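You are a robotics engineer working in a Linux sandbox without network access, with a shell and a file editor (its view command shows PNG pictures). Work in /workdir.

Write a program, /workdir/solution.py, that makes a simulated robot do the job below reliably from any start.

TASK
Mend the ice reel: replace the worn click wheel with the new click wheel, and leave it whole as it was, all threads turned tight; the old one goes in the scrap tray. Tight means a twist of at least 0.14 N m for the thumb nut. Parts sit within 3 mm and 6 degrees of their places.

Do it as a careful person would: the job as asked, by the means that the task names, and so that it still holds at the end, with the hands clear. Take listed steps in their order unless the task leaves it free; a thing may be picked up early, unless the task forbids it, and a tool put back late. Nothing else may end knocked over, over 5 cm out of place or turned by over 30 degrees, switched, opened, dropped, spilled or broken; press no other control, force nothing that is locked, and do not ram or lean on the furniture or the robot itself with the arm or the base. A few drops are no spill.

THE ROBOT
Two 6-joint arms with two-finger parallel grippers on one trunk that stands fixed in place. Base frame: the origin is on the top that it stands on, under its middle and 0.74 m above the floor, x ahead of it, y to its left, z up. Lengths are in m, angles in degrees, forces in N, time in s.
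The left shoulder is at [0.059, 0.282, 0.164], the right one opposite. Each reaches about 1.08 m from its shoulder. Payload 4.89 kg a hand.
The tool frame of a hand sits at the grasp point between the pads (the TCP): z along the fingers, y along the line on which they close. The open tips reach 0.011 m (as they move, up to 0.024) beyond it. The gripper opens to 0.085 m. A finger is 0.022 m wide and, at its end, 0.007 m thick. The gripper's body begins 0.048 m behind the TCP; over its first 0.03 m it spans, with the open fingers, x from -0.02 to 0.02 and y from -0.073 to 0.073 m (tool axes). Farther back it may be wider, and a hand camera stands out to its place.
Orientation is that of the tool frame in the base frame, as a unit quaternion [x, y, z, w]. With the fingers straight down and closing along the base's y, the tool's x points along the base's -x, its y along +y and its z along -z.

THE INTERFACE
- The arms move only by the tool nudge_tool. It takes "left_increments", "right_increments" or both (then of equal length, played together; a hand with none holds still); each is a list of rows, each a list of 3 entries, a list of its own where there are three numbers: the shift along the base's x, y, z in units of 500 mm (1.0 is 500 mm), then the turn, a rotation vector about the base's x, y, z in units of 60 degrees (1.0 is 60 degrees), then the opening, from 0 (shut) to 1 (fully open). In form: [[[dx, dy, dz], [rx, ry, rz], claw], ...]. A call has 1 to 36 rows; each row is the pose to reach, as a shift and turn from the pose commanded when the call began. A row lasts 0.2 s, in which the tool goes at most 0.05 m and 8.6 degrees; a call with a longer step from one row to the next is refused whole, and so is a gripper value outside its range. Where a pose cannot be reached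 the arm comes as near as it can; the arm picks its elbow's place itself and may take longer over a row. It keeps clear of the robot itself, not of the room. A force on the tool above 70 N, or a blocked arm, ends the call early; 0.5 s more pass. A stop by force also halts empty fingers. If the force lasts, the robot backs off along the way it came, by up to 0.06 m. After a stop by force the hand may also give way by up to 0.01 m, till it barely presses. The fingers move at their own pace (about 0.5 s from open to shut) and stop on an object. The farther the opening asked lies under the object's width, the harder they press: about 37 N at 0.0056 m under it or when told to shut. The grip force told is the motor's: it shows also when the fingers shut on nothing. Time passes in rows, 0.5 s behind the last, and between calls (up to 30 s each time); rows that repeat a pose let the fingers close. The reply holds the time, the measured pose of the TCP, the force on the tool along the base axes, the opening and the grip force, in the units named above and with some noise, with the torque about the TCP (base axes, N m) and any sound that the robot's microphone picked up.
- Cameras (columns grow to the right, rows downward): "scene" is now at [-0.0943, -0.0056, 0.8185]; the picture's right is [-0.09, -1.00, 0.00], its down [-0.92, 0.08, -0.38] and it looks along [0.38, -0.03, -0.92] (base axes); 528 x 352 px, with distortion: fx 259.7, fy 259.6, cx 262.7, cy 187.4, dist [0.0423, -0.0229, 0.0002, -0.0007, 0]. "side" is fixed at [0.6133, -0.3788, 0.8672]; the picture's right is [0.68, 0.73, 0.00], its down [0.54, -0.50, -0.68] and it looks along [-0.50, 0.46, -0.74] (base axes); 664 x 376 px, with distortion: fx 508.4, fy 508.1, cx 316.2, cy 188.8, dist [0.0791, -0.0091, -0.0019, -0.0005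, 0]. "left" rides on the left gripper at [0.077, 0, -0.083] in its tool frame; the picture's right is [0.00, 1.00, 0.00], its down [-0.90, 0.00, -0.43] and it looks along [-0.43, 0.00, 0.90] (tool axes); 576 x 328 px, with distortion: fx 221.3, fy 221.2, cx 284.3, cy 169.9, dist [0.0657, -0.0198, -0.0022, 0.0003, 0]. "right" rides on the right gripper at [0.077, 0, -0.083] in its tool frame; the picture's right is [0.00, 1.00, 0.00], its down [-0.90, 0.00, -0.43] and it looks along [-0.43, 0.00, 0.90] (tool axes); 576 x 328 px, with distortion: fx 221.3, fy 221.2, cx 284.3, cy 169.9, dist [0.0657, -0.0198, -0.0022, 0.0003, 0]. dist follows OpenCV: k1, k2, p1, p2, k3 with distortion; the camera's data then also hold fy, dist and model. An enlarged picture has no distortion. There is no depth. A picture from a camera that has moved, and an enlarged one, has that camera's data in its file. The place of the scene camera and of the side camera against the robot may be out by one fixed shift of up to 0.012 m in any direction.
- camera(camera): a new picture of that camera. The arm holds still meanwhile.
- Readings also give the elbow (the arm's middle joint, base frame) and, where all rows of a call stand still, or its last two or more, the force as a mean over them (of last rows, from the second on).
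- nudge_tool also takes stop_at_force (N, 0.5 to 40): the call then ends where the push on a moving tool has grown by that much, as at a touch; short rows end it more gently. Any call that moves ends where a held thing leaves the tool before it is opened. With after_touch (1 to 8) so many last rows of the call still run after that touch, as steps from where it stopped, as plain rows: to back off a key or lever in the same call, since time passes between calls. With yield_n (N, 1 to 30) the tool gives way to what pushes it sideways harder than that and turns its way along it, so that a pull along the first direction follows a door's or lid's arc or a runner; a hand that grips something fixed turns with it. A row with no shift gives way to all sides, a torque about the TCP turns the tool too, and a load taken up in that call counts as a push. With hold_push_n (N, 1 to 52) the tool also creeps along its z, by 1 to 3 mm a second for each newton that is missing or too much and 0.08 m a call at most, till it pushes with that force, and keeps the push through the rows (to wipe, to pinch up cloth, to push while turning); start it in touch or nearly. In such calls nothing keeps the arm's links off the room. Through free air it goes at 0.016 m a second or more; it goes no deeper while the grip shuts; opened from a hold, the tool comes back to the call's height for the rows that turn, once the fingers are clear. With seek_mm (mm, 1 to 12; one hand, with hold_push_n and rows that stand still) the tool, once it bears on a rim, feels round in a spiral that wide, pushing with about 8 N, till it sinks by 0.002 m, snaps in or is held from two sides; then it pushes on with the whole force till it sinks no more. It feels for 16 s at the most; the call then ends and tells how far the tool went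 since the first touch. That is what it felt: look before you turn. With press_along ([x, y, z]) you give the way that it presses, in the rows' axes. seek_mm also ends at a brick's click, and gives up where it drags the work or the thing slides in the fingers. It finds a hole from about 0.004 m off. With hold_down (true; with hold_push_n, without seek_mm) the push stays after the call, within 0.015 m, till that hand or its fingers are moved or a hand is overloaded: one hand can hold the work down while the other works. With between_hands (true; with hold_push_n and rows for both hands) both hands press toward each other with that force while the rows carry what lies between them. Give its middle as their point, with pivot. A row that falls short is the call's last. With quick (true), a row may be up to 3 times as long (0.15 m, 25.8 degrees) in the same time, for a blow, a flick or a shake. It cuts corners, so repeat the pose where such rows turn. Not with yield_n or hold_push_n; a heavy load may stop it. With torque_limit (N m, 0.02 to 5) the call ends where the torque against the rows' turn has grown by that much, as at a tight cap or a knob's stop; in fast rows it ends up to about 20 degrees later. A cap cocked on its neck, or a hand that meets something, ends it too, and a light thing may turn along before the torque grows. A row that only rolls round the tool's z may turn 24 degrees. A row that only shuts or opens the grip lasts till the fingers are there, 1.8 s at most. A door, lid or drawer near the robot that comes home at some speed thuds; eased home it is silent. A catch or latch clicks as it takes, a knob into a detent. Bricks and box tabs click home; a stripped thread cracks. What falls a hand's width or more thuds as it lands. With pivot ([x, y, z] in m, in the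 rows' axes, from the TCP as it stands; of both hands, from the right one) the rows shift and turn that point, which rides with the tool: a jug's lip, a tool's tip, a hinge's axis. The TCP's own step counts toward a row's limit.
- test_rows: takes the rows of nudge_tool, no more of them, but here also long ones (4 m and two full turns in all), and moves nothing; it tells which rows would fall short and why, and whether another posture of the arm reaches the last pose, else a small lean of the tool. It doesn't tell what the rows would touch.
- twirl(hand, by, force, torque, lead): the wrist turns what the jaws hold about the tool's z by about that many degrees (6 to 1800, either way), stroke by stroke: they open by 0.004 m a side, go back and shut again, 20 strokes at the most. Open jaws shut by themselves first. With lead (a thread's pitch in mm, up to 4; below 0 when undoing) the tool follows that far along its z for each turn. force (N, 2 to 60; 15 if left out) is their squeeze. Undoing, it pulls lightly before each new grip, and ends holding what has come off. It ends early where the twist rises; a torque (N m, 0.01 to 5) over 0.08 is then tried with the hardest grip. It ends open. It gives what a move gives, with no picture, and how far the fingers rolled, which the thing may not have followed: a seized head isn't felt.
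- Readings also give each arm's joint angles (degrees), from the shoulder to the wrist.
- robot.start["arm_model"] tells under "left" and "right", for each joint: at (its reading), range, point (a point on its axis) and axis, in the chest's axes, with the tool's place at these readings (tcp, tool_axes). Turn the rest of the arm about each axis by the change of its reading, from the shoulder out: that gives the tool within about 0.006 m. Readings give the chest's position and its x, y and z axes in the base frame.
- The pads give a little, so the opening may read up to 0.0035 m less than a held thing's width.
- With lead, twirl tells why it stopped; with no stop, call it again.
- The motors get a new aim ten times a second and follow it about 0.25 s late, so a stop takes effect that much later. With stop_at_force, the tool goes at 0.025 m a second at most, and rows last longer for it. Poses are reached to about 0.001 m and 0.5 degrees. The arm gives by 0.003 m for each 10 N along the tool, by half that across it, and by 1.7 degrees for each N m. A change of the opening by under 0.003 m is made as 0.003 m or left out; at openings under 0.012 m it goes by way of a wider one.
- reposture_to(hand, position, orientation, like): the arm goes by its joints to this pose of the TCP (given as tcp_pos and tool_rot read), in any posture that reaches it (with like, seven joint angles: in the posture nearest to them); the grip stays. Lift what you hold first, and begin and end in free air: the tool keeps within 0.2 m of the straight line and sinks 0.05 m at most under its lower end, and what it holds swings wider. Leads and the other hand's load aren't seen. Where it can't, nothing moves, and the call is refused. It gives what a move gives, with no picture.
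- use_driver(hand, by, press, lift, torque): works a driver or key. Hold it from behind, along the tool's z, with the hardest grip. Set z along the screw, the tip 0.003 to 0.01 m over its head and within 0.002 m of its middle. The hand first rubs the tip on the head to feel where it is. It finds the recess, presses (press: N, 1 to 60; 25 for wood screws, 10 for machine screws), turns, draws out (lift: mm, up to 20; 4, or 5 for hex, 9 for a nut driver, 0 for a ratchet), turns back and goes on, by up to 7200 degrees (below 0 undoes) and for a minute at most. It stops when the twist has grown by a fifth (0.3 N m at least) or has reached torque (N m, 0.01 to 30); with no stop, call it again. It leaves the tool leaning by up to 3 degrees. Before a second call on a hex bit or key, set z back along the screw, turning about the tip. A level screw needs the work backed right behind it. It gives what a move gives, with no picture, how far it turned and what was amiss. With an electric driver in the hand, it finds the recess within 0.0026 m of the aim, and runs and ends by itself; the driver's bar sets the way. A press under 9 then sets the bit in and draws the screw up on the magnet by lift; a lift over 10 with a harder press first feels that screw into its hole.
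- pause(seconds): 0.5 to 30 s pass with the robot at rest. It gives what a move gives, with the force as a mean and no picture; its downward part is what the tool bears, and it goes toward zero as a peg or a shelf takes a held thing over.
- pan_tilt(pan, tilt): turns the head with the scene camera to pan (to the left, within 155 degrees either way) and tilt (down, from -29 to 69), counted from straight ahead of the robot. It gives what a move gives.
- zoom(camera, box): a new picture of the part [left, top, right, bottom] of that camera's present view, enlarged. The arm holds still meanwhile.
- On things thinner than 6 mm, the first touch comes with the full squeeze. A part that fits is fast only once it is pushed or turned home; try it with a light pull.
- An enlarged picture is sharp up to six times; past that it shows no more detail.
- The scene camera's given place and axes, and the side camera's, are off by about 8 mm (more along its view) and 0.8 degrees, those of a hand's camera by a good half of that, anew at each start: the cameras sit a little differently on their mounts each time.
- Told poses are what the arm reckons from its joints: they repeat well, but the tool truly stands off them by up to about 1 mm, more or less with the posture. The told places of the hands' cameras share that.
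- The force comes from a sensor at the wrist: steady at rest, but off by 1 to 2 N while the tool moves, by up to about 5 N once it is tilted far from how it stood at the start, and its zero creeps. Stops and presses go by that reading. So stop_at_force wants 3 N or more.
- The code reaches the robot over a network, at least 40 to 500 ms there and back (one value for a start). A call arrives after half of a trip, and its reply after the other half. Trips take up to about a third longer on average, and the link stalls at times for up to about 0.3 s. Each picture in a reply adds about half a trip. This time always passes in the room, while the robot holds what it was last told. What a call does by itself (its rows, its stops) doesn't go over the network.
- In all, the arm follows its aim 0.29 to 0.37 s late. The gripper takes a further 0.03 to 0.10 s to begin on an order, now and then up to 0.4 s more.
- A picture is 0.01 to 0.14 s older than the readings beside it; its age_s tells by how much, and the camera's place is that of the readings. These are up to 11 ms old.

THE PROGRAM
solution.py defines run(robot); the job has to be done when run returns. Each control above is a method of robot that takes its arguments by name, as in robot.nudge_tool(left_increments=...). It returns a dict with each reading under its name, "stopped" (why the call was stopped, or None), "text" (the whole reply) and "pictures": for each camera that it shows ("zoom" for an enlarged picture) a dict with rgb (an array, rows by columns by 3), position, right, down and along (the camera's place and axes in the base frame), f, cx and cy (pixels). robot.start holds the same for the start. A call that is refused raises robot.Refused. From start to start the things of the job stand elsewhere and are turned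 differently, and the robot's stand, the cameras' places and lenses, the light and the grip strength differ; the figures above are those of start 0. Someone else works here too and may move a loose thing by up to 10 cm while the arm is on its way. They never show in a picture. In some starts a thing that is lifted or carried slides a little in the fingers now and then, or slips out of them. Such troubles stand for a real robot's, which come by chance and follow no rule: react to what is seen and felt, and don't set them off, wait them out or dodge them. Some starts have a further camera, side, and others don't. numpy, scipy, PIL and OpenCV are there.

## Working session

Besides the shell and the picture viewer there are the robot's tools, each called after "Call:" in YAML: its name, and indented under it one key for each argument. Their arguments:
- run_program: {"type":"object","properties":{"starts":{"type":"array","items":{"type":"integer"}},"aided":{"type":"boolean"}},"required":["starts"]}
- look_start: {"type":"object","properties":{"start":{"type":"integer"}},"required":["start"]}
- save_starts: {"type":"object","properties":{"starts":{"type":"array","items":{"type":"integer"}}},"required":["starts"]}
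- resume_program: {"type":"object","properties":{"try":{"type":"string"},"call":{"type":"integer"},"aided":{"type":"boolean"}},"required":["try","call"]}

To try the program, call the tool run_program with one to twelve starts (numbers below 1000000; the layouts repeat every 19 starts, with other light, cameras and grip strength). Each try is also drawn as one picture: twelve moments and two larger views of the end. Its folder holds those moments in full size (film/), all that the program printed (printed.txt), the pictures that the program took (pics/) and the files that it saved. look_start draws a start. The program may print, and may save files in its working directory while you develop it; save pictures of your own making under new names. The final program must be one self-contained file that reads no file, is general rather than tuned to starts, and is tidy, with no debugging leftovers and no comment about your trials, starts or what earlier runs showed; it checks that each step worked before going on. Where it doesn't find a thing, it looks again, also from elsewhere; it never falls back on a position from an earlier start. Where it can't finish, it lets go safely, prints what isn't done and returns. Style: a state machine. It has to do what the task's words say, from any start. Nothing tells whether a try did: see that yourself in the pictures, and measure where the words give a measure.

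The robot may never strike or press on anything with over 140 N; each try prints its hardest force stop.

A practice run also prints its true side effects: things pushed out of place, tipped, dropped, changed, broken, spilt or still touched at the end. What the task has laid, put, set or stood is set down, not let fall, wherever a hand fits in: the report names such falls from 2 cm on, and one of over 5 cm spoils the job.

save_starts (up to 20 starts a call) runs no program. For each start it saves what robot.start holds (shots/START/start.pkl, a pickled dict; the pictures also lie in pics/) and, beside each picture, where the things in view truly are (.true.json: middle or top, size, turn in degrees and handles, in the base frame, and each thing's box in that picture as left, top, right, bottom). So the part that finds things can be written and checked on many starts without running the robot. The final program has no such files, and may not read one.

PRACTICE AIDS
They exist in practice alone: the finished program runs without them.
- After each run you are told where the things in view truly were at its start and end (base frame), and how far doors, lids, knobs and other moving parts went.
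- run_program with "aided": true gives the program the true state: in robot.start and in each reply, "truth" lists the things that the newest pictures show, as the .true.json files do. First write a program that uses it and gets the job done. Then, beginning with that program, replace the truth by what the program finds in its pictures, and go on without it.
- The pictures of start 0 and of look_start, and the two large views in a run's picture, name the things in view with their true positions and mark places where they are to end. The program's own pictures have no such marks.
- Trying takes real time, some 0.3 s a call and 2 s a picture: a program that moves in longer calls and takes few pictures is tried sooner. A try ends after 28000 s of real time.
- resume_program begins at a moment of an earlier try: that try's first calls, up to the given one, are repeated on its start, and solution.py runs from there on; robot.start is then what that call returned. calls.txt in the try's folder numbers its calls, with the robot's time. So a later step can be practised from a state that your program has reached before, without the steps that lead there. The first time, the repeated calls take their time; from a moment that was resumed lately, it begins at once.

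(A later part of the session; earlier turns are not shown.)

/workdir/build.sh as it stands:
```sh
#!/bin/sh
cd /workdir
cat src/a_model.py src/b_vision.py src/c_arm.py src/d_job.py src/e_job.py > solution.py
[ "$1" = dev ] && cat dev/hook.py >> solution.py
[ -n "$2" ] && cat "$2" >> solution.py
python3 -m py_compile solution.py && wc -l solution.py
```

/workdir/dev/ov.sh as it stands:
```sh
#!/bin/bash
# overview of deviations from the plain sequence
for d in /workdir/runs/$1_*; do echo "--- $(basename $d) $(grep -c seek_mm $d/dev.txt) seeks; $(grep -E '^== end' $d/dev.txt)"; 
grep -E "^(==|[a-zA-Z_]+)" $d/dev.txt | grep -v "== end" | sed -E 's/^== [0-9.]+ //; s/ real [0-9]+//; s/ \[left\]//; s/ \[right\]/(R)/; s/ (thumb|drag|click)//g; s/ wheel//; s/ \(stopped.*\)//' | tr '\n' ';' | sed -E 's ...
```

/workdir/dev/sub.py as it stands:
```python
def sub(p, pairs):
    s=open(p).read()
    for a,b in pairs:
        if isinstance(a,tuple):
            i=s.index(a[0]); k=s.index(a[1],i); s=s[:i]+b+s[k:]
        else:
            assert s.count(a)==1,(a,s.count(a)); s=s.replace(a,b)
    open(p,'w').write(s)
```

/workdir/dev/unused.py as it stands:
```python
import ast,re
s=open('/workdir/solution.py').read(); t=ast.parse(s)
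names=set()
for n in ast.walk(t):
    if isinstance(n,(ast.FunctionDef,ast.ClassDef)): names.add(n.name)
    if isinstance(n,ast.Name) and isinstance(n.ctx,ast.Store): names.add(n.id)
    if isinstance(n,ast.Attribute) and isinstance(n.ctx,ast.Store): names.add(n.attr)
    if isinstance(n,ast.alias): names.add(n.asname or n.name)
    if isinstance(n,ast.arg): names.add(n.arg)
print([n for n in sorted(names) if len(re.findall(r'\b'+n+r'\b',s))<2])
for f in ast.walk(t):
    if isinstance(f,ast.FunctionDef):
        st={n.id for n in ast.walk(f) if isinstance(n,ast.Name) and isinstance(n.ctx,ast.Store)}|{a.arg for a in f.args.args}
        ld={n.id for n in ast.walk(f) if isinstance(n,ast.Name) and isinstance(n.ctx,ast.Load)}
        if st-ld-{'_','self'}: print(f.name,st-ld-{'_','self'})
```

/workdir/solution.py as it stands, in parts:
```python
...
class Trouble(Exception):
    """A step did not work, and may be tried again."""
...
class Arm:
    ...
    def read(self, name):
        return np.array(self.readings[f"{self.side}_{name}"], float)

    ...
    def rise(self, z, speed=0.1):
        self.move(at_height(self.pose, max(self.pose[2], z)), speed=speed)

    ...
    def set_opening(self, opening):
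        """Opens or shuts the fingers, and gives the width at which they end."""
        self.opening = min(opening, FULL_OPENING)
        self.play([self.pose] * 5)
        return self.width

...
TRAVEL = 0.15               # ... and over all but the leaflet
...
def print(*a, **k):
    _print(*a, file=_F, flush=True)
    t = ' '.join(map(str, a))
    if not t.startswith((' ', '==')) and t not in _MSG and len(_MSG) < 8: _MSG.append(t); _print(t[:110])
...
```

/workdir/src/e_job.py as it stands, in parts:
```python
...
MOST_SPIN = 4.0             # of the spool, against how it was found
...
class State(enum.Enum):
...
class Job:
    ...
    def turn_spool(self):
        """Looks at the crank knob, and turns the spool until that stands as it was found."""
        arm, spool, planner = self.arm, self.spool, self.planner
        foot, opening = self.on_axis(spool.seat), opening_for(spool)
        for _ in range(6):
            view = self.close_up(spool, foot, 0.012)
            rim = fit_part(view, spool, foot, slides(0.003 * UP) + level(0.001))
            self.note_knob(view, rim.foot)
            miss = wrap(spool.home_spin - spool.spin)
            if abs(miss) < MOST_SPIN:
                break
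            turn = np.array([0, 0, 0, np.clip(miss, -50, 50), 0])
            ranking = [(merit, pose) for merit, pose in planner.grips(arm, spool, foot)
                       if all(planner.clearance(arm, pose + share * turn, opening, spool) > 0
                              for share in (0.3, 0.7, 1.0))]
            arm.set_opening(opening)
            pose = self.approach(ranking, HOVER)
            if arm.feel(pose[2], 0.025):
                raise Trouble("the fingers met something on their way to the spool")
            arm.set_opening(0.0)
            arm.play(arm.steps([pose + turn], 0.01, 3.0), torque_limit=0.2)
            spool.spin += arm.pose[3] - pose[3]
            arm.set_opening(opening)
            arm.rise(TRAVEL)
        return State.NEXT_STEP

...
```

```bash
cd /workdir && dev/ov.sh 020 400; python3 dev/audit.py 020; grep -n -B12 -A25 "held thing left" runs/020_start2028/dev.txt | cut -c1-260 | head -80
```

```text
--- 020_start2021 0 seeks; == end real 971 pictures 51
S N C P W w p grasp collar;locate collar;c CHAOS spool turned by 45: true ([0.28, 0.02, 0.069], -44.0, 0);turn_spool collar;n OK 0.21 N m.;

--- 020_start2022 0 seeks; == end real 936 pictures 45
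S N C P W w p c n OK 0.21 N m.;

--- 020_start2023 0 seeks; == end real 974 pictures 46
S N C P W grasp new;lift new;set_aside new;w p c n OK 0.23 N m.;

--- 020_start2024 0 seeks; == end real 1080 pictures 49
S N C P W w p c CHAOS spool turned by -100: true ([0.33, -0.08, 0.069], 171.0, 0);turn_spool collar;n OK 0.25 N m.;

--- 020_start2025 1 seeks; == end real 961 pictures 45
S N C P W w p c n OK 0.21 N m.;

--- 020_start2026 0 seeks; == end real 996 pictures 47
S N C P W w p c CHAOS spool turned by -20: true ([0.33, -0.03, 0.069], -109.0, 0);turn_spool collar;n OK 0.22 N m.;

--- 020_start2027 0 seeks; == end real 990 pictures 44
S N C P W w p c n OK 0.21 N m.;

--- 020_start2028 0 seeks; == end real 978 pictures 48
S N C P W w p grasp collar;lift collar;fit collar;fit: a move ended early;recover collar;locate collar;c n OK 0.24 N m.;

--- 020_start2029 0 seeks; == end real 995 pictures 46
S N C P W grasp new;lift new;set_aside new;w p c n OK 0.21 N m.;

--- 020_start2030 0 seeks; == end real 955 pictures 44
S N C P W w p c n OK 0.22 N m.;

--- 020_start2031 1 seeks; == end real 985 pictures 44
S N C P W w p c n OK 0.21 N m.;

--- 020_start2032 1 seeks; == end real 1039 pictures 48
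S N C P W grasp new;grasp: the fingers did not shut on the new;recover new;locate new;w p c n OK 0.22 N m.;

020_start2023 18 survey tray [-0.5  4.  -1. ]
020_start2025 18 survey tray [-0.5  4.5 -0.5]
{'leaflet': (18, array([7.1, 9.1, 1.2])), 'rod': (24, array([2. , 2.3, 0.8])), 'tray': (37, array([4. , 4.5, 1.5]))}
164-    fit_part #34 crank knob mid [ 0.28   -0.003   0.0795] tilt 0.0 spin 0.0 m 0.28 true None
165-    knob_heading #34 -88.54614791821217 true ([0.28, 0.02, 0.069], -88.0, 0)
166-== 502.8 grasp drag collar [left] real 616
167-    approach left [  0.3802   0.1952   0.0251 -15.       0.    ] of 30 merit 0.0180
168-    fit_part #35 drag collar mid [0.3801 0.1947 0.0055] tilt 0.0 spin 0.0 m 0.50 true ([0.381, 0.195, 0.005], -30.0, 0)
169-    fit_part #35 drag collar mid [0.3802 0.1947 0.0055] tilt 0.0 spin 0.0 m 0.51 true ([0.381, 0.195, 0.005], -30.0, 0)
170-    has_tone #35 drag collar True
171-    has_tone #35 drag collar True
172-      515.3 nudge_tool {'stop_at_force': 5.0} p [0.3804, 0.1947, 0.0254] F [0.0, 0.4, 0.2] Tz 0.0 w 0.0392 : 
173-== 517.2 lift drag collar [left] real 633
174-      519.6 nudge_tool {'stop_at_force': 8.0} p [0.3801, 0.1946, 0.0653] F [-0.2, 0.0, -0.4] Tz -0.01 w 0.0281 : 
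175-== 519.6 fit drag collar [left] real 636
176:      521.8 nudge_tool {} p [0.3431, 0.1303, 0.1501] F [-0.5, 0.1, 0.1] Tz 0.0 w 0.0 : heard: thud | stopped in row 7 (left hand): the held thing left the tool; the commanded pose is now the measured one
177:fit: a move ended early (stopped in row 7 (left hand): the held thing left the tool; the commanded pose is now the measured one)
178-== 521.8 recover drag collar [left] real 639
179-== 526.5 locate drag collar [left] real 642
180-    fit_part #36 drag collar mid [0.2795 0.0195 0.0798] tilt 0.0 spin 0.0 m 0.10 true ([0.362, 0.174, 0.005], 12.0, 0)
181-    fit_part #38 drag collar mid [0.3616 0.1735 0.0055] tilt 0.0 spin 0.0 m 0.46 true ([0.362, 0.174, 0.005], 12.0, 0)
182-    fit_part #38 drag collar mid [0.3616 0.1735 0.0055] tilt 0.0 spin 0.0 m 0.46 true ([0.362, 0.174, 0.005], 12.0, 0)
183-    has_tone #38 drag collar True
184-    has_tone #38 drag collar True
185-== 537.8 grasp drag collar [left] real 660
186-    approach left [  0.3616   0.1735   0.0251 -15.       0.    ] of 30 merit 0.0180
187-    fit_part #39 drag collar mid [0.361  0.1738 0.0055] tilt 0.0 spin 0.0 m 0.53 true ([0.362, 0.174, 0.005], 12.0, 0)
188-    fit_part #39 drag collar mid [0.361  0.1738 0.0055] tilt 0.0 spin 0.0 m 0.53 true ([0.362, 0.174, 0.005], 12.0, 0)
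189-    has_tone #39 drag collar True
190-    has_tone #39 drag collar True
191-      552.7 nudge_tool {'stop_at_force': 5.0} p [0.3605, 0.1743, 0.0252] F [-0.3, 0.1, 0.7] Tz 0.02 w 0.0392 : 
192-== 554.6 lift drag collar [left] real 681
193-      557.0 nudge_tool {'stop_at_force': 8.0} p [0.361, 0.1741, 0.0651] F [0.1, 0.4, -0.3] Tz -0.02 w 0.0278 : 
194-== 557.0 fit drag collar [left] real 684
195-    fit_part #40 drag collar mid [0.2785 0.0206 0.1173] tilt 1.3 spin 0.0 m 0.50 true ([0.279, 0.021, 0.117], -26.0, 0)
196-    fit_part #40 drag collar mid [0.2786 0.0205 0.1171] tilt 1.1 spin 0.0 m 0.50 true ([0.279, 0.021, 0.117], -26.0, 0)
197-    hold mm [-0.6 -0.  25.2] -> [-0.6 -0.  25.2] w 0.0278
198-      570.9 nudge_tool {'stop_at_force': 10.0} p [0.2795, 0.0204, 0.1096] F [-0.8, -0.2, 0.2] Tz 0.01 w 0.0278 : 
199-      572.1 nudge_tool {'stop_at_force': 7.0} p [0.2795, 0.0203, 0.103] F [-0.1, 0.1, 0.7] Tz 0.01 w 0.0278 : 
200-      574.4 nudge_tool {'stop_at_force': 5.0} p [0.2798, 0.0201, 0.0992] F [0.2, 0.3, 0.7] Tz 0.01 w 0.0278 : stopped in row 8 (left hand): touch
201-    fit_part #41 drag collar mid [0.2794 0.0204 0.0803] tilt 0.0 spin 0.0 m 0.51 true ([0.28, 0.02, 0.079], -26.0, 0)
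202-    has_tone #41 drag collar True
```

```bash
cd /workdir && python3 - <<'EOF'
import sys; sys.path.insert(0,'dev')
from sub import sub
sub('src/e_job.py',[("""            if abs(miss) < MOST_SPIN:
                break
""","""            if abs(miss) < MOST_SPIN:
                return State.NEXT_STEP
"""),("""            arm.set_opening(opening)
            arm.rise(TRAVEL)
        return State.NEXT_STEP
""","""            arm.set_opening(opening)
            arm.rise(TRAVEL)
        raise Trouble("the crank knob does not come to stand as it was found")
""")])
EOF
./build.sh && python3 dev/unused.py; awk 'length>100' solution.py; grep -n "truth\|open(\|DEBUG\|pickle\|import " solution.py; python3 -m pyflakes solution.py 2>&1 | head; grep -c "" solution.py; grep -n -A3 -B3 '^$' solution.py | grep -c xx; python3 - <<'EOF'
import re
s=open('/workdir/solution.py').read()
print([s[:m.start()].count('\n')+1 for m in re.finditer(r'\n{4,}',s)])
print([s[:m.start()].count('\n')+1 for m in re.finditer(r'[^\n]\n\n# -----',s)])
EOF
```

```text
1710 solution.py
['calibrate', 'give_up', 'grasp', 'inspect', 'locate', 'next_step', 'recover', 'set_aside', 'start_thread', 'survey', 'turn_spool', 'unscrew']
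10:import enum
11:import itertools
12:from dataclasses import dataclass
14:import cv2
15:import numpy as np
16:from scipy.optimize import least_squares
17:from scipy.spatial.transform import Rotation
python3.13: No module named pyflakes
1710
3
[]
[17]
```

Call:
run_program:
  starts: [3000,3001,3002,3003,3004,3005,3006,3007,3008,3009,3010,3011]
  aided: false

```text
start 3000: the program ran to its end; ended at 855 s after 237 calls; force stops 0; side effects: none; picture: runs/021_start3000/film.png
truly, at the start (base frame, m): new click wheel middle [0.232, -0.131, 0.005], turned 70.0 degrees; reel spool middle [0.33, 0.02, 0.069], turned -90.0 degrees; drag collar middle [0.33, 0.02, 0.079], turned -90.0 degrees; thumb nut middle [0.33, 0.02, 0.093], turned -90.0 degrees; scrap tray top [0.32, -0.32, 0.004], turned -90.0 degrees; reel leaflet middle [0.623, -0.09, 0.133], turned -83.0 degrees; scrap tray middle [0.32, -0.32, 0.012], turned -90.0 degrees
truly, at the end (base frame, m): new click wheel middle [0.33, 0.02, 0.047], turned 31.0 degrees; reel spool middle [0.33, 0.02, 0.069], turned -89.0 degrees; drag collar middle [0.33, 0.02, 0.079], turned -91.0 degrees; thumb nut middle [0.33, 0.02, 0.093], turned -10.0 degrees; worn click wheel middle [0.32, -0.333, 0.009], turned -112.0 degrees; scrap tray top [0.32, -0.32, 0.004], turned -90.0 degrees
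The reel is mended, and its thumb nut is tight with 0.23 N m.

start 3001: the program ran to its end; ended at 824 s after 255 calls; force stops 0; side effects: none; picture: runs/021_start3001/film.png
truly, at the start (base frame, m): new click wheel middle [0.419, 0.026, 0.005], turned -151.0 degrees; reel spool middle [0.28, -0.03, 0.069], turned -90.0 degrees; drag collar middle [0.28, -0.03, 0.079], turned -90.0 degrees; thumb nut middle [0.28, -0.03, 0.093], turned -90.0 degrees; scrap tray top [0.363, -0.094, 0.004], turned -86.0 degrees; reel leaflet middle [0.587, -0.085, 0.133], turned -95.0 degrees; scrap tray middle [0.363, -0.094, 0.012], turned -86.0 degrees
truly, at the end (base frame, m): new click wheel middle [0.28, -0.03, 0.047], turned 170.0 degrees; reel spool middle [0.28, -0.03, 0.069], turned -90.0 degrees; drag collar middle [0.28, -0.03, 0.079], turned -94.0 degrees; thumb nut middle [0.28, -0.03, 0.093], turned 14.0 degrees; worn click wheel middle [0.361, -0.094, 0.009], turned -41.0 degrees; scrap tray top [0.363, -0.094, 0.004], turned -86.0 degrees; reel leaflet middle [0.587, -0.085, 0.133], turned -95.0 degrees
truly, parts that move: tackle window right casement turns from 0 (shut) to 60 (open) degrees: 0 at the start, 0 to 0 on the way, 0 at the end
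The reel is mended, and its thumb nut is tight with 0.21 N m.

start 3002: the program ran to its end; ended at 795 s after 251 calls; force stops 0; side effects: none; picture: runs/021_start3002/film.png
truly, at the start (base frame, m): new click wheel middle [0.239, 0.038, 0.005], turned -116.0 degrees; reel spool middle [0.18, 0.07, 0.069], turned -90.0 degrees; drag collar middle [0.18, 0.07, 0.079], turned -90.0 degrees; thumb nut middle [0.18, 0.07, 0.093], turned -90.0 degrees; scrap tray top [0.25, -0.154, 0.004], turned -38.0 degrees; reel leaflet middle [0.504, -0.002, 0.133], turned -91.0 degrees; scrap tray middle [0.25, -0.154, 0.012], turned -38.0 degrees
truly, at the end (base frame, m): new click wheel middle [0.18, 0.07, 0.047], turned 151.0 degrees; reel spool middle [0.18, 0.07, 0.069], turned -88.0 degrees; drag collar middle [0.18, 0.07, 0.079], turned -90.0 degrees; thumb nut middle [0.18, 0.07, 0.093], turned 10.0 degrees; worn click wheel middle [0.239, -0.145, 0.009], turned -107.0 degrees; scrap tray top [0.25, -0.154, 0.004], turned -38.0 degrees; reel leaflet middle [0.504, -0.002, 0.133], turned -91.0 degrees; lake window left casement middle [0.769, 0.019, 0.648], turned to 0.0 degrees (shut 0.0, open 60.0)
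truly, parts that move: lake window left casement turns from 0 (shut) to 60 (open) degrees: 0 at the start, 0 to 0 on the way, 0 at the end; tackle window right casement turns from 0 (shut) to 60 (open) degrees: 0 at the start, 0 to 0 on the way, 0 at the end
The reel is mended, and its thumb nut is tight with 0.21 N m.

start 3003: the program ran to its end; ended at 938 s after 263 calls; force stops 0; side effects: none; picture: runs/021_start3003/film.png
truly, at the start (base frame, m): new click wheel middle [0.354, -0.392, 0.005], turned -69.0 degrees; reel spool middle [0.23, -0.08, 0.069], turned -90.0 degrees; drag collar middle [0.23, -0.08, 0.079], turned -90.0 degrees; thumb nut middle [0.23, -0.08, 0.093], turned -90.0 degrees; scrap tray top [0.241, -0.23, 0.004], turned 37.0 degrees; reel leaflet middle [0.551, -0.191, 0.133], turned -89.0 degrees; scrap tray middle [0.241, -0.23, 0.012], turned 37.0 degrees
truly, at the end (base frame, m): new click wheel middle [0.23, -0.08, 0.047], turned 50.0 degrees; reel spool middle [0.23, -0.08, 0.069], turned -87.0 degrees; drag collar middle [0.23, -0.08, 0.079], turned -90.0 degrees; thumb nut middle [0.23, -0.08, 0.093], turned -4.0 degrees; worn click wheel middle [0.263, -0.225, 0.009], turned 142.0 degrees; scrap tray top [0.241, -0.23, 0.004], turned 37.0 degrees; reel leaflet middle [0.551, -0.191, 0.133], turned -89.0 degrees; lake window left casement middle [0.819, -0.131, 0.648], turned to 0.0 degrees (shut 0.0, open 60.0)
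truly, parts that move: lake window left casement turns from 0 (shut) to 60 (open) degrees: 0 at the start, 0 to 0 on the way, 0 at the end; tackle window right casement turns from 0 (shut) to 60 (open) degrees: 0 at the start, 0 to 0 on the way, 0 at the end; lake window right casement turns from 0 (shut) to 60 (open) degrees: 0 at the start, 0 to 0 on the way, 0 at the end
grasp: the fingers did not shut on the new click wheel
The reel is mended, and its thumb nut is tight with 0.21 N m.

start 3004: the program ran to its end; ended at 835 s after 253 calls; force stops 0; side effects: none; picture: runs/021_start3004/film.png
truly, at the start (base frame, m): new click wheel middle [0.304, 0.008, 0.005], turned 97.0 degrees; reel spool middle [0.23, 0.02, 0.069], turned -90.0 degrees; drag collar middle [0.23, 0.02, 0.079], turned -90.0 degrees; thumb nut middle [0.23, 0.02, 0.093], turned -90.0 degrees; scrap tray top [0.22, -0.32, 0.004], turned -90.0 degrees; reel leaflet middle [0.487, 0.073, 0.133], turned -81.0 degrees; tackle window right casement middle [0.819, -0.469, 0.648], turned to 0.0 degrees (shut 0.0, open 60.0); lake window left casement middle [0.819, -0.031, 0.648], turned to 0.0 degrees (shut 0.0, open 60.0)
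truly, at the end (base frame, m): new click wheel middle [0.23, 0.02, 0.047], turned -29.0 degrees; reel spool middle [0.23, 0.019, 0.069], turned -90.0 degrees; drag collar middle [0.23, 0.02, 0.079], turned -90.0 degrees; thumb nut middle [0.23, 0.02, 0.093], turned -3.0 degrees; worn click wheel middle [0.22, -0.304, 0.009], turned -112.0 degrees; scrap tray top [0.22, -0.32, 0.004], turned -90.0 degrees; reel leaflet middle [0.487, 0.073, 0.133], turned -81.0 degrees
truly, parts that move: tackle window right casement turns from 0 (shut) to 60 (open) degrees: 0 at the start, 0 to 0 on the way, 0 at the end; lake window left casement turns from 0 (shut) to 60 (open) degrees: 0 at the start, 0 to 0 on the way, 0 at the end; lake window right casement turns from 0 (shut) to 60 (open) degrees: 0 at the start, 0 to 0 on the way, 0 at the end
The reel is mended, and its thumb nut is tight with 0.21 N m.

start 3005: the program ran to its end; ended at 861 s after 263 calls; force stops 0; side effects: none; picture: runs/021_start3005/film.png
truly, at the start (base frame, m): new click wheel middle [0.261, -0.237, 0.005], turned 33.0 degrees; reel spool middle [0.33, -0.03, 0.069], turned -90.0 degrees; drag collar middle [0.33, -0.03, 0.079], turned -90.0 degrees; thumb nut middle [0.33, -0.03, 0.093], turned -90.0 degrees; scrap tray top [0.32, -0.37, 0.004], turned -90.0 degrees; scrap tray middle [0.32, -0.37, 0.012], turned -90.0 degrees; reel leaflet middle [0.595, -0.143, 0.133], turned -84.0 degrees
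truly, at the end (base frame, m): new click wheel middle [0.33, -0.03, 0.047], turned -10.0 degrees; reel spool middle [0.33, -0.03, 0.069], turned -89.0 degrees; drag collar middle [0.33, -0.03, 0.079], turned -96.0 degrees; thumb nut middle [0.33, -0.03, 0.093], turned 16.0 degrees; worn click wheel middle [0.319, -0.374, 0.009], turned -113.0 degrees; scrap tray top [0.32, -0.37, 0.004], turned -90.0 degrees
The reel is mended, and its thumb nut is tight with 0.23 N m.

start 3006: the program ran to its end; ended at 840 s after 237 calls; force stops 0; side effects: none; picture: runs/021_start3006/film.png
truly, at the start (base frame, m): new click wheel middle [0.302, -0.257, 0.005], turned 125.0 degrees; reel spool middle [0.23, 0.02, 0.069], turned -90.0 degrees; drag collar middle [0.23, 0.02, 0.079], turned -90.0 degrees; thumb nut middle [0.23, 0.02, 0.093], turned -90.0 degrees; scrap tray top [0.345, -0.039, 0.004], turned 100.0 degrees; reel leaflet middle [0.545, 0.045, 0.133], turned -88.0 degrees; scrap tray middle [0.345, -0.039, 0.012], turned 100.0 degrees
truly, at the end (base frame, m): new click wheel middle [0.23, 0.02, 0.047], turned 90.0 degrees; reel spool middle [0.23, 0.02, 0.069], turned -89.0 degrees; drag collar middle [0.23, 0.02, 0.079], turned -90.0 degrees; thumb nut middle [0.23, 0.02, 0.093], turned 7.0 degrees; worn click wheel middle [0.344, -0.041, 0.009], turned -35.0 degrees; scrap tray top [0.345, -0.039, 0.004], turned 100.0 degrees; reel leaflet middle [0.545, 0.045, 0.133], turned -88.0 degrees
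The reel is mended, and its thumb nut is tight with 0.26 N m.

start 3007: the program ran to its end; ended at 805 s after 237 calls; force stops 0; side effects: none; picture: runs/021_start3007/film.png
truly, at the start (base frame, m): new click wheel middle [0.346, -0.246, 0.005], turned 142.0 degrees; reel spool middle [0.28, -0.13, 0.069], turned -90.0 degrees; drag collar middle [0.28, -0.13, 0.079], turned -90.0 degrees; thumb nut middle [0.28, -0.13, 0.093], turned -90.0 degrees; scrap tray top [0.27, -0.47, 0.004], turned -90.0 degrees; reel leaflet middle [0.507, -0.087, 0.133], turned -90.0 degrees; scrap tray middle [0.27, -0.47, 0.012], turned -90.0 degrees
truly, at the end (base frame, m): new click wheel middle [0.28, -0.13, 0.047], turned 90.0 degrees; reel spool middle [0.28, -0.13, 0.069], turned -89.0 degrees; drag collar middle [0.28, -0.13, 0.079], turned -90.0 degrees; thumb nut middle [0.28, -0.13, 0.093], turned 15.0 degrees; worn click wheel middle [0.27, -0.47, 0.009], turned -132.0 degrees; scrap tray top [0.27, -0.47, 0.004], turned -90.0 degrees; reel leaflet middle [0.507, -0.087, 0.133], turned -90.0 degrees
The reel is mended, and its thumb nut is tight with 0.23 N m.

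start 3008: the program ran to its end; ended at 790 s after 240 calls; force stops 0; side effects: none; picture: runs/021_start3008/film.png
truly, at the start (base frame, m): new click wheel middle [0.401, -0.008, 0.005], turned -94.0 degrees; reel spool middle [0.33, 0.02, 0.069], turned -90.0 degrees; drag collar middle [0.33, 0.02, 0.079], turned -90.0 degrees; thumb nut middle [0.33, 0.02, 0.093], turned -90.0 degrees; worn click wheel middle [0.33, 0.02, 0.047], turned -90.0 degrees; scrap tray top [0.388, -0.134, 0.004], turned -173.0 degrees; scrap tray middle [0.388, -0.134, 0.012], turned -173.0 degrees; reel leaflet middle [0.608, 0.013, 0.133], turned -87.0 degrees
truly, at the end (base frame, m): new click wheel middle [0.33, 0.02, 0.047], turned 171.0 degrees; reel spool middle [0.33, 0.02, 0.069], turned -90.0 degrees; drag collar middle [0.33, 0.02, 0.079], turned -90.0 degrees; thumb nut middle [0.33, 0.02, 0.093], turned -8.0 degrees; worn click wheel middle [0.394, -0.135, 0.009], turned -83.0 degrees; scrap tray top [0.388, -0.134, 0.004], turned -173.0 degrees; reel leaflet middle [0.608, 0.013, 0.133], turned -87.0 degrees
The reel is mended, and its thumb nut is tight with 0.21 N m.

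start 3009: the program ran to its end; ended at 762 s after 227 calls; force stops 0; side effects: none; picture: runs/021_start3009/film.png
truly, at the start (base frame, m): new click wheel middle [0.399, -0.232, 0.005], turned 96.0 degrees; reel spool middle [0.28, 0.02, 0.069], turned -90.0 degrees; drag collar middle [0.28, 0.02, 0.079], turned -90.0 degrees; thumb nut middle [0.28, 0.02, 0.093], turned -90.0 degrees; scrap tray top [0.27, -0.32, 0.004], turned -90.0 degrees; reel leaflet middle [0.492, 0.059, 0.133], turned -94.0 degrees; scrap tray middle [0.27, -0.32, 0.012], turned -90.0 degrees
truly, at the end (base frame, m): new click wheel middle [0.28, 0.02, 0.047], turned 50.0 degrees; reel spool middle [0.28, 0.02, 0.069], turned -89.0 degrees; drag collar middle [0.28, 0.02, 0.079], turned -90.0 degrees; thumb nut middle [0.28, 0.02, 0.093], turned 13.0 degrees; worn click wheel middle [0.266, -0.332, 0.009], turned -111.0 degrees; scrap tray top [0.27, -0.32, 0.004], turned -90.0 degrees; reel leaflet middle [0.492, 0.059, 0.133], turned -94.0 degrees
truly, parts that move: lake window left casement turns from 0 (shut) to 60 (open) degrees: 0 at the start, 0 to 0 on the way, 0 at the end; tackle window right casement turns from 0 (shut) to 60 (open) degrees: 0 at the start, 0 to 0 on the way, 0 at the end
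The reel is mended, and its thumb nut is tight with 0.21 N m.

start 3010: the program ran to its end; ended at 798 s after 245 calls; force stops 0; side effects: none; picture: runs/021_start3010/film.png
truly, at the start (base frame, m): new click wheel middle [0.372, -0.174, 0.005], turned -23.0 degrees; reel spool middle [0.28, 0.02, 0.069], turned -90.0 degrees; drag collar middle [0.28, 0.02, 0.079], turned -90.0 degrees; thumb nut middle [0.28, 0.02, 0.093], turned -90.0 degrees; scrap tray top [0.27, -0.32, 0.004], turned -90.0 degrees; reel leaflet middle [0.541, 0.049, 0.133], turned -98.0 degrees; scrap tray middle [0.27, -0.32, 0.012], turned -90.0 degrees; lake window left casement middle [0.869, -0.031, 0.648], turned to 0.0 degrees (shut 0.0, open 60.0)
truly, at the end (base frame, m): new click wheel middle [0.28, 0.02, 0.047], turned 10.0 degrees; reel spool middle [0.28, 0.02, 0.069], turned -89.0 degrees; drag collar middle [0.28, 0.02, 0.079], turned -90.0 degrees; thumb nut middle [0.28, 0.02, 0.093], turned 12.0 degrees; worn click wheel middle [0.27, -0.318, 0.009], turned -45.0 degrees; scrap tray top [0.27, -0.32, 0.004], turned -90.0 degrees; reel leaflet middle [0.541, 0.049, 0.133], turned -98.0 degrees
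truly, parts that move: lake window left casement turns from 0 (shut) to 60 (open) degrees: 0 at the start, 0 to 0 on the way, 0 at the end; tackle window right casement turns from 0 (shut) to 60 (open) degrees: 0 at the start, 0 to 0 on the way, 0 at the end
grasp: the fingers did not shut on the thumb nut
The reel is mended, and its thumb nut is tight with 0.22 N m.

start 3011: the program ran to its end; ended at 920 s after 262 calls; force stops 0; side effects: none; picture: runs/021_start3011/film.png
truly, at the start (base frame, m): new click wheel middle [0.171, -0.341, 0.005], turned 155.0 degrees; reel spool middle [0.23, -0.08, 0.069], turned -90.0 degrees; drag collar middle [0.23, -0.08, 0.079], turned -90.0 degrees; thumb nut middle [0.23, -0.08, 0.093], turned -90.0 degrees; scrap tray top [0.322, -0.327, 0.004], turned -74.0 degrees; reel leaflet middle [0.488, 0.025, 0.133], turned -103.0 degrees; scrap tray middle [0.322, -0.327, 0.012], turned -74.0 degrees
truly, at the end (base frame, m): new click wheel middle [0.23, -0.08, 0.047], turned -70.0 degrees; reel spool middle [0.23, -0.08, 0.069], turned -89.0 degrees; drag collar middle [0.23, -0.08, 0.079], turned -90.0 degrees; thumb nut middle [0.23, -0.08, 0.093], turned 6.0 degrees; worn click wheel middle [0.316, -0.309, 0.009], turned -81.0 degrees; scrap tray top [0.322, -0.327, 0.004], turned -74.0 degrees; reel leaflet middle [0.488, 0.025, 0.133], turned -103.0 degrees; lake window right casement middle [0.82, 0.281, 0.648], turned to 0.0 degrees (shut 0.0, open 60.0)
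truly, parts that move: lake window right casement turns from 0 (shut) to 60 (open) degrees: 0 at the start, 0 to 0 on the way, 0 at the end; lake window left casement turns from 0 (shut) to 60 (open) degrees: 0 at the start, 0 to 0 on the way, 0 at the end; tackle window right casement turns from 0 (shut) to 60 (open) degrees: 0 at the start, 0 to 0 on the way, 0 at the end
The reel is mended, and its thumb nut is tight with 0.21 N m.
```

View /workdir/runs/021_start3003/film.png

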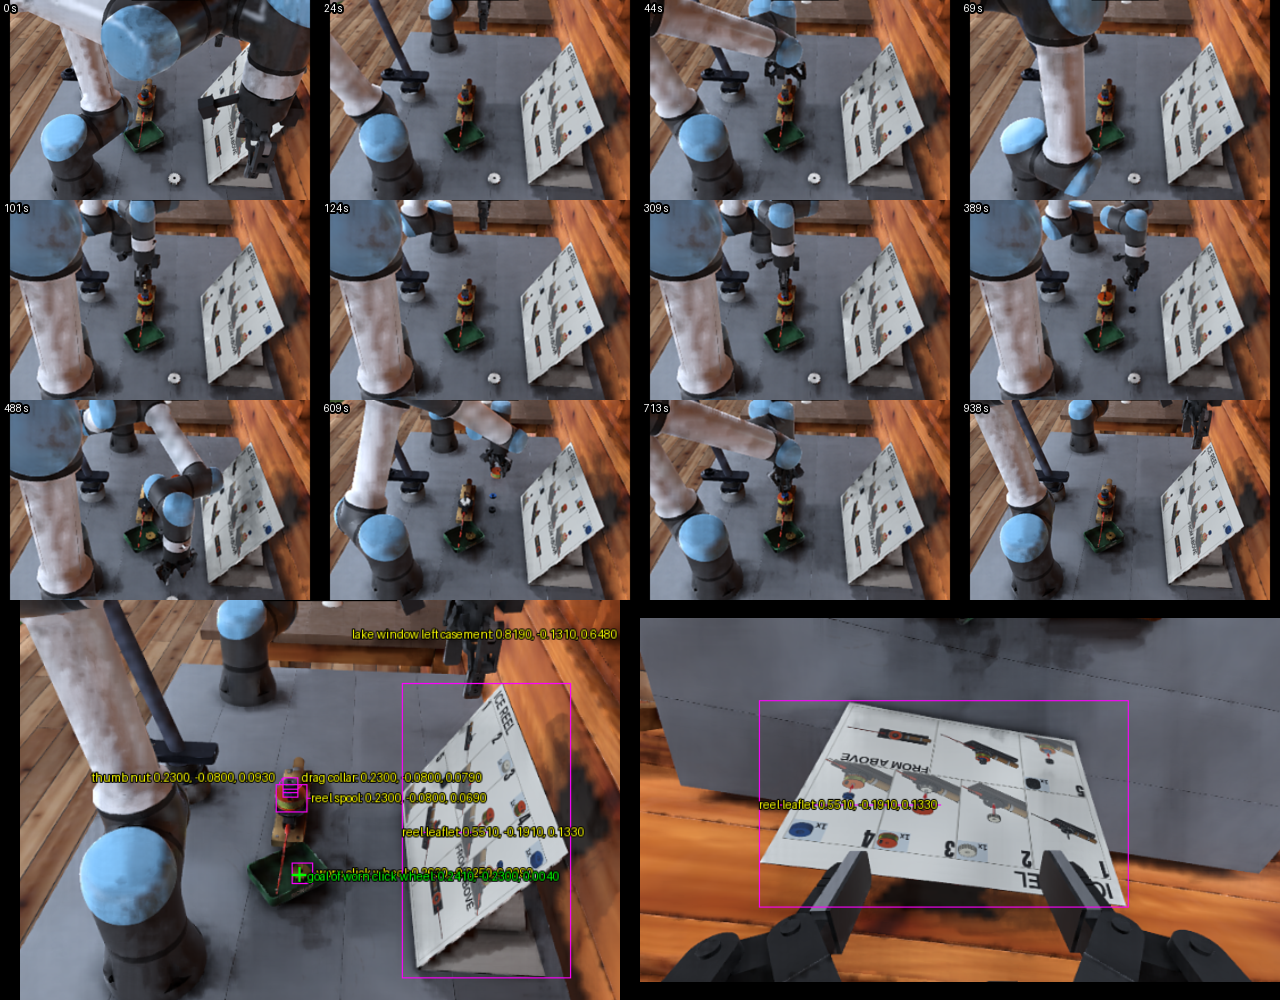

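Call:
run_program:
  starts: [3012,3013,3014,3015,3016,3017,3018,41003,52117,63240,74391,85522]
  aided: false

```text
start 3012: the program ran to its end; ended at 770 s after 233 calls; force stops 0; side effects: none; picture: runs/022_start3012/film.png
truly, at the start (base frame, m): new click wheel middle [0.468, -0.088, 0.005], turned -36.0 degrees; reel spool middle [0.33, -0.08, 0.069], turned -90.0 degrees; drag collar middle [0.33, -0.08, 0.079], turned -90.0 degrees; thumb nut middle [0.33, -0.08, 0.093], turned -90.0 degrees; scrap tray top [0.397, -0.256, 0.004], turned -35.0 degrees; reel leaflet middle [0.626, -0.152, 0.133], turned -88.0 degrees; scrap tray middle [0.397, -0.256, 0.012], turned -35.0 degrees
truly, at the end (base frame, m): new click wheel middle [0.33, -0.08, 0.047], turned -86.0 degrees; reel spool middle [0.33, -0.08, 0.069], turned -88.0 degrees; drag collar middle [0.33, -0.08, 0.079], turned -90.0 degrees; thumb nut middle [0.33, -0.08, 0.093], turned 8.0 degrees; worn click wheel middle [0.395, -0.255, 0.009], turned -172.0 degrees; scrap tray top [0.397, -0.256, 0.004], turned -35.0 degrees
The reel is mended, and its thumb nut is tight with 0.28 N m.

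start 3013: the program ran to its end; ended at 807 s after 243 calls; force stops 0; side effects: none; picture: runs/022_start3013/film.png
truly, at the start (base frame, m): new click wheel middle [0.276, 0.046, 0.005], turned 38.0 degrees; reel spool middle [0.33, -0.03, 0.069], turned -90.0 degrees; drag collar middle [0.33, -0.03, 0.079], turned -90.0 degrees; thumb nut middle [0.33, -0.03, 0.093], turned -90.0 degrees; scrap tray top [0.32, -0.37, 0.004], turned -90.0 degrees; reel leaflet middle [0.582, 0.006, 0.133], turned -100.0 degrees; scrap tray middle [0.32, -0.37, 0.012], turned -90.0 degrees
truly, at the end (base frame, m): new click wheel middle [0.33, -0.03, 0.047], turned -50.0 degrees; reel spool middle [0.33, -0.03, 0.069], turned -89.0 degrees; drag collar middle [0.33, -0.03, 0.079], turned -90.0 degrees; thumb nut middle [0.33, -0.03, 0.093], turned 18.0 degrees; worn click wheel middle [0.32, -0.375, 0.009], turned -111.0 degrees; scrap tray top [0.32, -0.37, 0.004], turned -90.0 degrees; reel leaflet middle [0.582, 0.006, 0.133], turned -100.0 degrees
The reel is mended, and its thumb nut is tight with 0.21 N m.

start 3014: the program ran to its end; ended at 820 s after 228 calls; force stops 0; side effects: none; picture: runs/022_start3014/film.png
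truly, at the start (base frame, m): new click wheel middle [0.425, -0.028, 0.005], turned 109.0 degrees; reel spool middle [0.33, -0.03, 0.069], turned -90.0 degrees; drag collar middle [0.33, -0.03, 0.079], turned -90.0 degrees; thumb nut middle [0.33, -0.03, 0.093], turned -90.0 degrees; scrap tray top [0.422, -0.222, 0.004], turned -32.0 degrees; reel leaflet middle [0.664, -0.044, 0.133], turned -89.0 degrees; scrap tray middle [0.422, -0.222, 0.012], turned -32.0 degrees
truly, at the end (base frame, m): new click wheel middle [0.33, -0.03, 0.047], turned 70.0 degrees; reel spool middle [0.33, -0.03, 0.069], turned -88.0 degrees; drag collar middle [0.33, -0.03, 0.079], turned -90.0 degrees; thumb nut middle [0.33, -0.03, 0.093], turned 4.0 degrees; worn click wheel middle [0.422, -0.222, 0.009], turned -169.0 degrees; scrap tray top [0.422, -0.222, 0.004], turned -32.0 degrees; reel leaflet middle [0.664, -0.044, 0.133], turned -89.0 degrees
The reel is mended, and its thumb nut is tight with 0.24 N m.

start 3015: the program ran to its end; ended at 787 s after 239 calls; force stops 0; side effects: none; picture: runs/022_start3015/film.png
truly, at the start (base frame, m): new click wheel middle [0.493, -0.205, 0.005], turned 78.0 degrees; reel spool middle [0.33, 0.02, 0.069], turned -90.0 degrees; drag collar middle [0.33, 0.02, 0.079], turned -90.0 degrees; thumb nut middle [0.33, 0.02, 0.093], turned -90.0 degrees; scrap tray top [0.32, -0.32, 0.004], turned -90.0 degrees; reel leaflet middle [0.555, 0.12, 0.133], turned -73.0 degrees; scrap tray middle [0.32, -0.32, 0.012], turned -90.0 degrees
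truly, at the end (base frame, m): new click wheel middle [0.33, 0.02, 0.047], turned 30.0 degrees; reel spool middle [0.33, 0.02, 0.069], turned -88.0 degrees; drag collar middle [0.33, 0.02, 0.079], turned -90.0 degrees; thumb nut middle [0.33, 0.02, 0.093], turned -8.0 degrees; worn click wheel middle [0.32, -0.318, 0.009], turned -45.0 degrees; scrap tray top [0.32, -0.32, 0.004], turned -90.0 degrees; reel leaflet middle [0.555, 0.12, 0.133], turned -73.0 degrees
The reel is mended, and its thumb nut is tight with 0.21 N m.

start 3016: the program ran to its end; ended at 773 s after 247 calls; force stops 0; side effects: none; picture: runs/022_start3016/film.png
truly, at the start (base frame, m): new click wheel middle [0.347, 0.002, 0.005], turned 149.0 degrees; reel spool middle [0.28, 0.02, 0.069], turned -90.0 degrees; drag collar middle [0.28, 0.02, 0.079], turned -90.0 degrees; thumb nut middle [0.28, 0.02, 0.093], turned -90.0 degrees; scrap tray top [0.27, -0.32, 0.004], turned -90.0 degrees; reel leaflet middle [0.534, 0.002, 0.133], turned -96.0 degrees; tackle window right casement middle [0.869, -0.469, 0.648], turned to 0.0 degrees (shut 0.0, open 60.0)
truly, at the end (base frame, m): new click wheel middle [0.28, 0.02, 0.047], turned 50.0 degrees; reel spool middle [0.28, 0.02, 0.069], turned -88.0 degrees; thumb nut middle [0.28, 0.02, 0.093], turned -14.0 degrees; worn click wheel middle [0.273, -0.326, 0.009], turned -112.0 degrees; scrap tray top [0.27, -0.32, 0.004], turned -90.0 degrees; reel leaflet middle [0.534, 0.002, 0.133], turned -96.0 degrees
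truly, parts that move: tackle window right casement turns from 0 (shut) to 60 (open) degrees: 0 at the start, 0 to 0 on the way, 0 at the end
The reel is mended, and its thumb nut is tight with 0.23 N m.

start 3017: the program ran to its end; ended at 876 s after 287 calls; force stops 0; side effects: none; picture: runs/022_start3017/film.png
truly, at the start (base frame, m): new click wheel middle [0.311, -0.178, 0.005], turned 151.0 degrees; reel spool middle [0.33, 0.02, 0.069], turned -90.0 degrees; drag collar middle [0.33, 0.02, 0.079], turned -90.0 degrees; thumb nut middle [0.33, 0.02, 0.093], turned -90.0 degrees; scrap tray top [0.32, -0.32, 0.004], turned -90.0 degrees; reel leaflet middle [0.555, -0.027, 0.133], turned -70.0 degrees; scrap tray middle [0.32, -0.32, 0.012], turned -90.0 degrees
truly, at the end (base frame, m): new click wheel middle [0.33, 0.02, 0.047], turned 150.0 degrees; reel spool middle [0.33, 0.02, 0.069], turned -89.0 degrees; drag collar middle [0.33, 0.02, 0.079], turned -90.0 degrees; thumb nut middle [0.33, 0.02, 0.093], turned 32.0 degrees; worn click wheel middle [0.321, -0.317, 0.009], turned -44.0 degrees; scrap tray top [0.32, -0.32, 0.004], turned -90.0 degrees; reel leaflet middle [0.555, -0.027, 0.133], turned -70.0 degrees
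lift: the new click wheel is caught under something
grasp: the fingers did not shut on the thumb nut
The reel is mended, and its thumb nut is tight with 0.21 N m.

start 3018: the program ran to its end; ended at 789 s after 230 calls; force stops 0; side effects: none; picture: runs/022_start3018/film.png
truly, at the start (base frame, m): new click wheel middle [0.324, 0.04, 0.005], turned -19.0 degrees; reel spool middle [0.23, 0.02, 0.069], turned -90.0 degrees; drag collar middle [0.23, 0.02, 0.079], turned -90.0 degrees; thumb nut middle [0.23, 0.02, 0.093], turned -90.0 degrees; scrap tray top [0.22, -0.32, 0.004], turned -90.0 degrees; reel leaflet middle [0.474, 0.135, 0.133], turned -92.0 degrees
truly, at the end (base frame, m): new click wheel middle [0.23, 0.02, 0.047], turned -70.0 degrees; reel spool middle [0.23, 0.02, 0.069], turned -88.0 degrees; thumb nut middle [0.23, 0.02, 0.093], turned 13.0 degrees; worn click wheel middle [0.22, -0.302, 0.009], turned -112.0 degrees; scrap tray top [0.22, -0.32, 0.004], turned -90.0 degrees; reel leaflet middle [0.474, 0.135, 0.133], turned -92.0 degrees
truly, parts that move: lake window left casement turns from 0 (shut) to 60 (open) degrees: 0 at the start, 0 to 0 on the way, 0 at the end
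The reel is mended, and its thumb nut is tight with 0.22 N m.

start 41003: the program ran to its end; ended at 855 s after 235 calls; force stops 0; side effects: none; picture: runs/022_start41003/film.png
truly, at the start (base frame, m): new click wheel middle [0.354, -0.392, 0.005], turned -69.0 degrees; reel spool middle [0.23, -0.08, 0.069], turned -90.0 degrees; drag collar middle [0.23, -0.08, 0.079], turned -90.0 degrees; thumb nut middle [0.23, -0.08, 0.093], turned -90.0 degrees; scrap tray top [0.241, -0.23, 0.004], turned 37.0 degrees; reel leaflet middle [0.551, -0.191, 0.133], turned -89.0 degrees; scrap tray middle [0.241, -0.23, 0.012], turned 37.0 degrees
truly, at the end (base frame, m): new click wheel middle [0.23, -0.08, 0.047], turned -89.0 degrees; reel spool middle [0.23, -0.08, 0.069], turned -89.0 degrees; drag collar middle [0.23, -0.08, 0.079], turned -90.0 degrees; thumb nut middle [0.23, -0.08, 0.093], turned -9.0 degrees; worn click wheel middle [0.265, -0.226, 0.009], turned 141.0 degrees; scrap tray top [0.241, -0.23, 0.004], turned 37.0 degrees; lake window right casement middle [0.819, 0.281, 0.648], turned to 0.0 degrees (shut 0.0, open 60.0)
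truly, parts that move: tackle window right casement turns from 0 (shut) to 60 (open) degrees: 0 at the start, 0 to 0 on the way, 0 at the end; lake window right casement turns from 0 (shut) to 60 (open) degrees: 0 at the start, 0 to 0 on the way, 0 at the end
The reel is mended, and its thumb nut is tight with 0.23 N m.

start 52117: the program ran to its end; ended at 849 s after 251 calls; force stops 0; side effects: none; picture: runs/022_start52117/film.png
truly, at the start (base frame, m): new click wheel middle [0.239, 0.038, 0.005], turned -116.0 degrees; reel spool middle [0.18, 0.07, 0.069], turned -90.0 degrees; thumb nut middle [0.18, 0.07, 0.093], turned -90.0 degrees; scrap tray top [0.25, -0.154, 0.004], turned -38.0 degrees; reel leaflet middle [0.504, -0.002, 0.133], turned -91.0 degrees; lake window right casement middle [0.77, 0.431, 0.648], turned to 0.0 degrees (shut 0.0, open 60.0); lake window left casement middle [0.769, 0.019, 0.648], turned to 0.0 degrees (shut 0.0, open 60.0)
truly, at the end (base frame, m): new click wheel middle [0.18, 0.07, 0.047], turned 151.0 degrees; reel spool middle [0.18, 0.07, 0.069], turned -87.0 degrees; thumb nut middle [0.18, 0.07, 0.093], turned 11.0 degrees; worn click wheel middle [0.24, -0.145, 0.009], turned -107.0 degrees; scrap tray top [0.25, -0.154, 0.004], turned -38.0 degrees; reel leaflet middle [0.504, -0.002, 0.133], turned -91.0 degrees; lake window left casement middle [0.769, 0.019, 0.648], turned to 0.0 degrees (shut 0.0, open 60.0); lake window right casement middle [0.77, 0.431, 0.648], turned to 0.0 degrees (shut 0.0, open 60.0)
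truly, parts that move: lake window right casement turns from 0 (shut) to 60 (open) degrees: 0 at the start, 0 to 0 on the way, 0 at the end; lake window left casement turns from 0 (shut) to 60 (open) degrees: 0 at the start, 0 to 0 on the way, 0 at the end; tackle window right casement turns from 0 (shut) to 60 (open) degrees: 0 at the start, 0 to 0 on the way, 0 at the end
The reel is mended, and its thumb nut is tight with 0.22 N m.

start 63240: the program ran to its end; ended at 736 s after 228 calls; force stops 0; side effects: none; picture: runs/022_start63240/film.png
truly, at the start (base frame, m): new click wheel middle [0.372, -0.174, 0.005], turned -23.0 degrees; reel spool middle [0.28, 0.02, 0.069], turned -90.0 degrees; drag collar middle [0.28, 0.02, 0.079], turned -90.0 degrees; thumb nut middle [0.28, 0.02, 0.093], turned -90.0 degrees; scrap tray top [0.27, -0.32, 0.004], turned -90.0 degrees; reel leaflet middle [0.541, 0.049, 0.133], turned -98.0 degrees; scrap tray middle [0.27, -0.32, 0.012], turned -90.0 degrees
truly, at the end (base frame, m): new click wheel middle [0.28, 0.02, 0.047], turned 10.0 degrees; reel spool middle [0.28, 0.02, 0.069], turned -87.0 degrees; drag collar middle [0.28, 0.02, 0.079], turned -90.0 degrees; thumb nut middle [0.28, 0.02, 0.093], turned 6.0 degrees; worn click wheel middle [0.271, -0.319, 0.009], turned -45.0 degrees; scrap tray top [0.27, -0.32, 0.004], turned -90.0 degrees; reel leaflet middle [0.541, 0.049, 0.133], turned -98.0 degrees
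The reel is mended, and its thumb nut is tight with 0.23 N m.

start 74391: the program ran to its end; ended at 864 s after 250 calls; force stops 0; side effects: none; picture: runs/022_start74391/film.png
truly, at the start (base frame, m): new click wheel middle [0.401, -0.008, 0.005], turned -94.0 degrees; reel spool middle [0.33, 0.02, 0.069], turned -90.0 degrees; drag collar middle [0.33, 0.02, 0.079], turned -90.0 degrees; thumb nut middle [0.33, 0.02, 0.093], turned -90.0 degrees; worn click wheel middle [0.33, 0.02, 0.047], turned -90.0 degrees; scrap tray top [0.388, -0.134, 0.004], turned -173.0 degrees; reel leaflet middle [0.608, 0.013, 0.133], turned -87.0 degrees; scrap tray middle [0.388, -0.134, 0.012], turned -173.0 degrees
truly, at the end (base frame, m): new click wheel middle [0.33, 0.019, 0.047], turned 171.0 degrees; reel spool middle [0.33, 0.02, 0.069], turned -90.0 degrees; drag collar middle [0.33, 0.02, 0.079], turned -90.0 degrees; thumb nut middle [0.33, 0.02, 0.093], turned -10.0 degrees; worn click wheel middle [0.394, -0.135, 0.009], turned -81.0 degrees; scrap tray top [0.388, -0.134, 0.004], turned -173.0 degrees; reel leaflet middle [0.608, 0.013, 0.133], turned -87.0 degrees
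The reel is mended, and its thumb nut is tight with 0.21 N m.

start 85522: the program ran to its end; ended at 834 s after 249 calls; force stops 0; side effects: none; picture: runs/022_start85522/film.png
truly, at the start (base frame, m): new click wheel middle [0.261, -0.237, 0.005], turned 33.0 degrees; reel spool middle [0.33, -0.03, 0.069], turned -90.0 degrees; drag collar middle [0.33, -0.03, 0.079], turned -90.0 degrees; thumb nut middle [0.33, -0.03, 0.093], turned -90.0 degrees; scrap tray top [0.32, -0.37, 0.004], turned -90.0 degrees; reel leaflet middle [0.595, -0.143, 0.133], turned -84.0 degrees; scrap tray middle [0.32, -0.37, 0.012], turned -90.0 degrees
truly, at the end (base frame, m): new click wheel middle [0.33, -0.03, 0.047], turned -10.0 degrees; reel spool middle [0.33, -0.03, 0.069], turned -88.0 degrees; drag collar middle [0.33, -0.03, 0.079], turned -78.0 degrees; thumb nut middle [0.33, -0.03, 0.093], turned 16.0 degrees; worn click wheel middle [0.319, -0.367, 0.009], turned -44.0 degrees; scrap tray top [0.32, -0.37, 0.004], turned -90.0 degrees
The reel is mended, and its thumb nut is tight with 0.22 N m.
```

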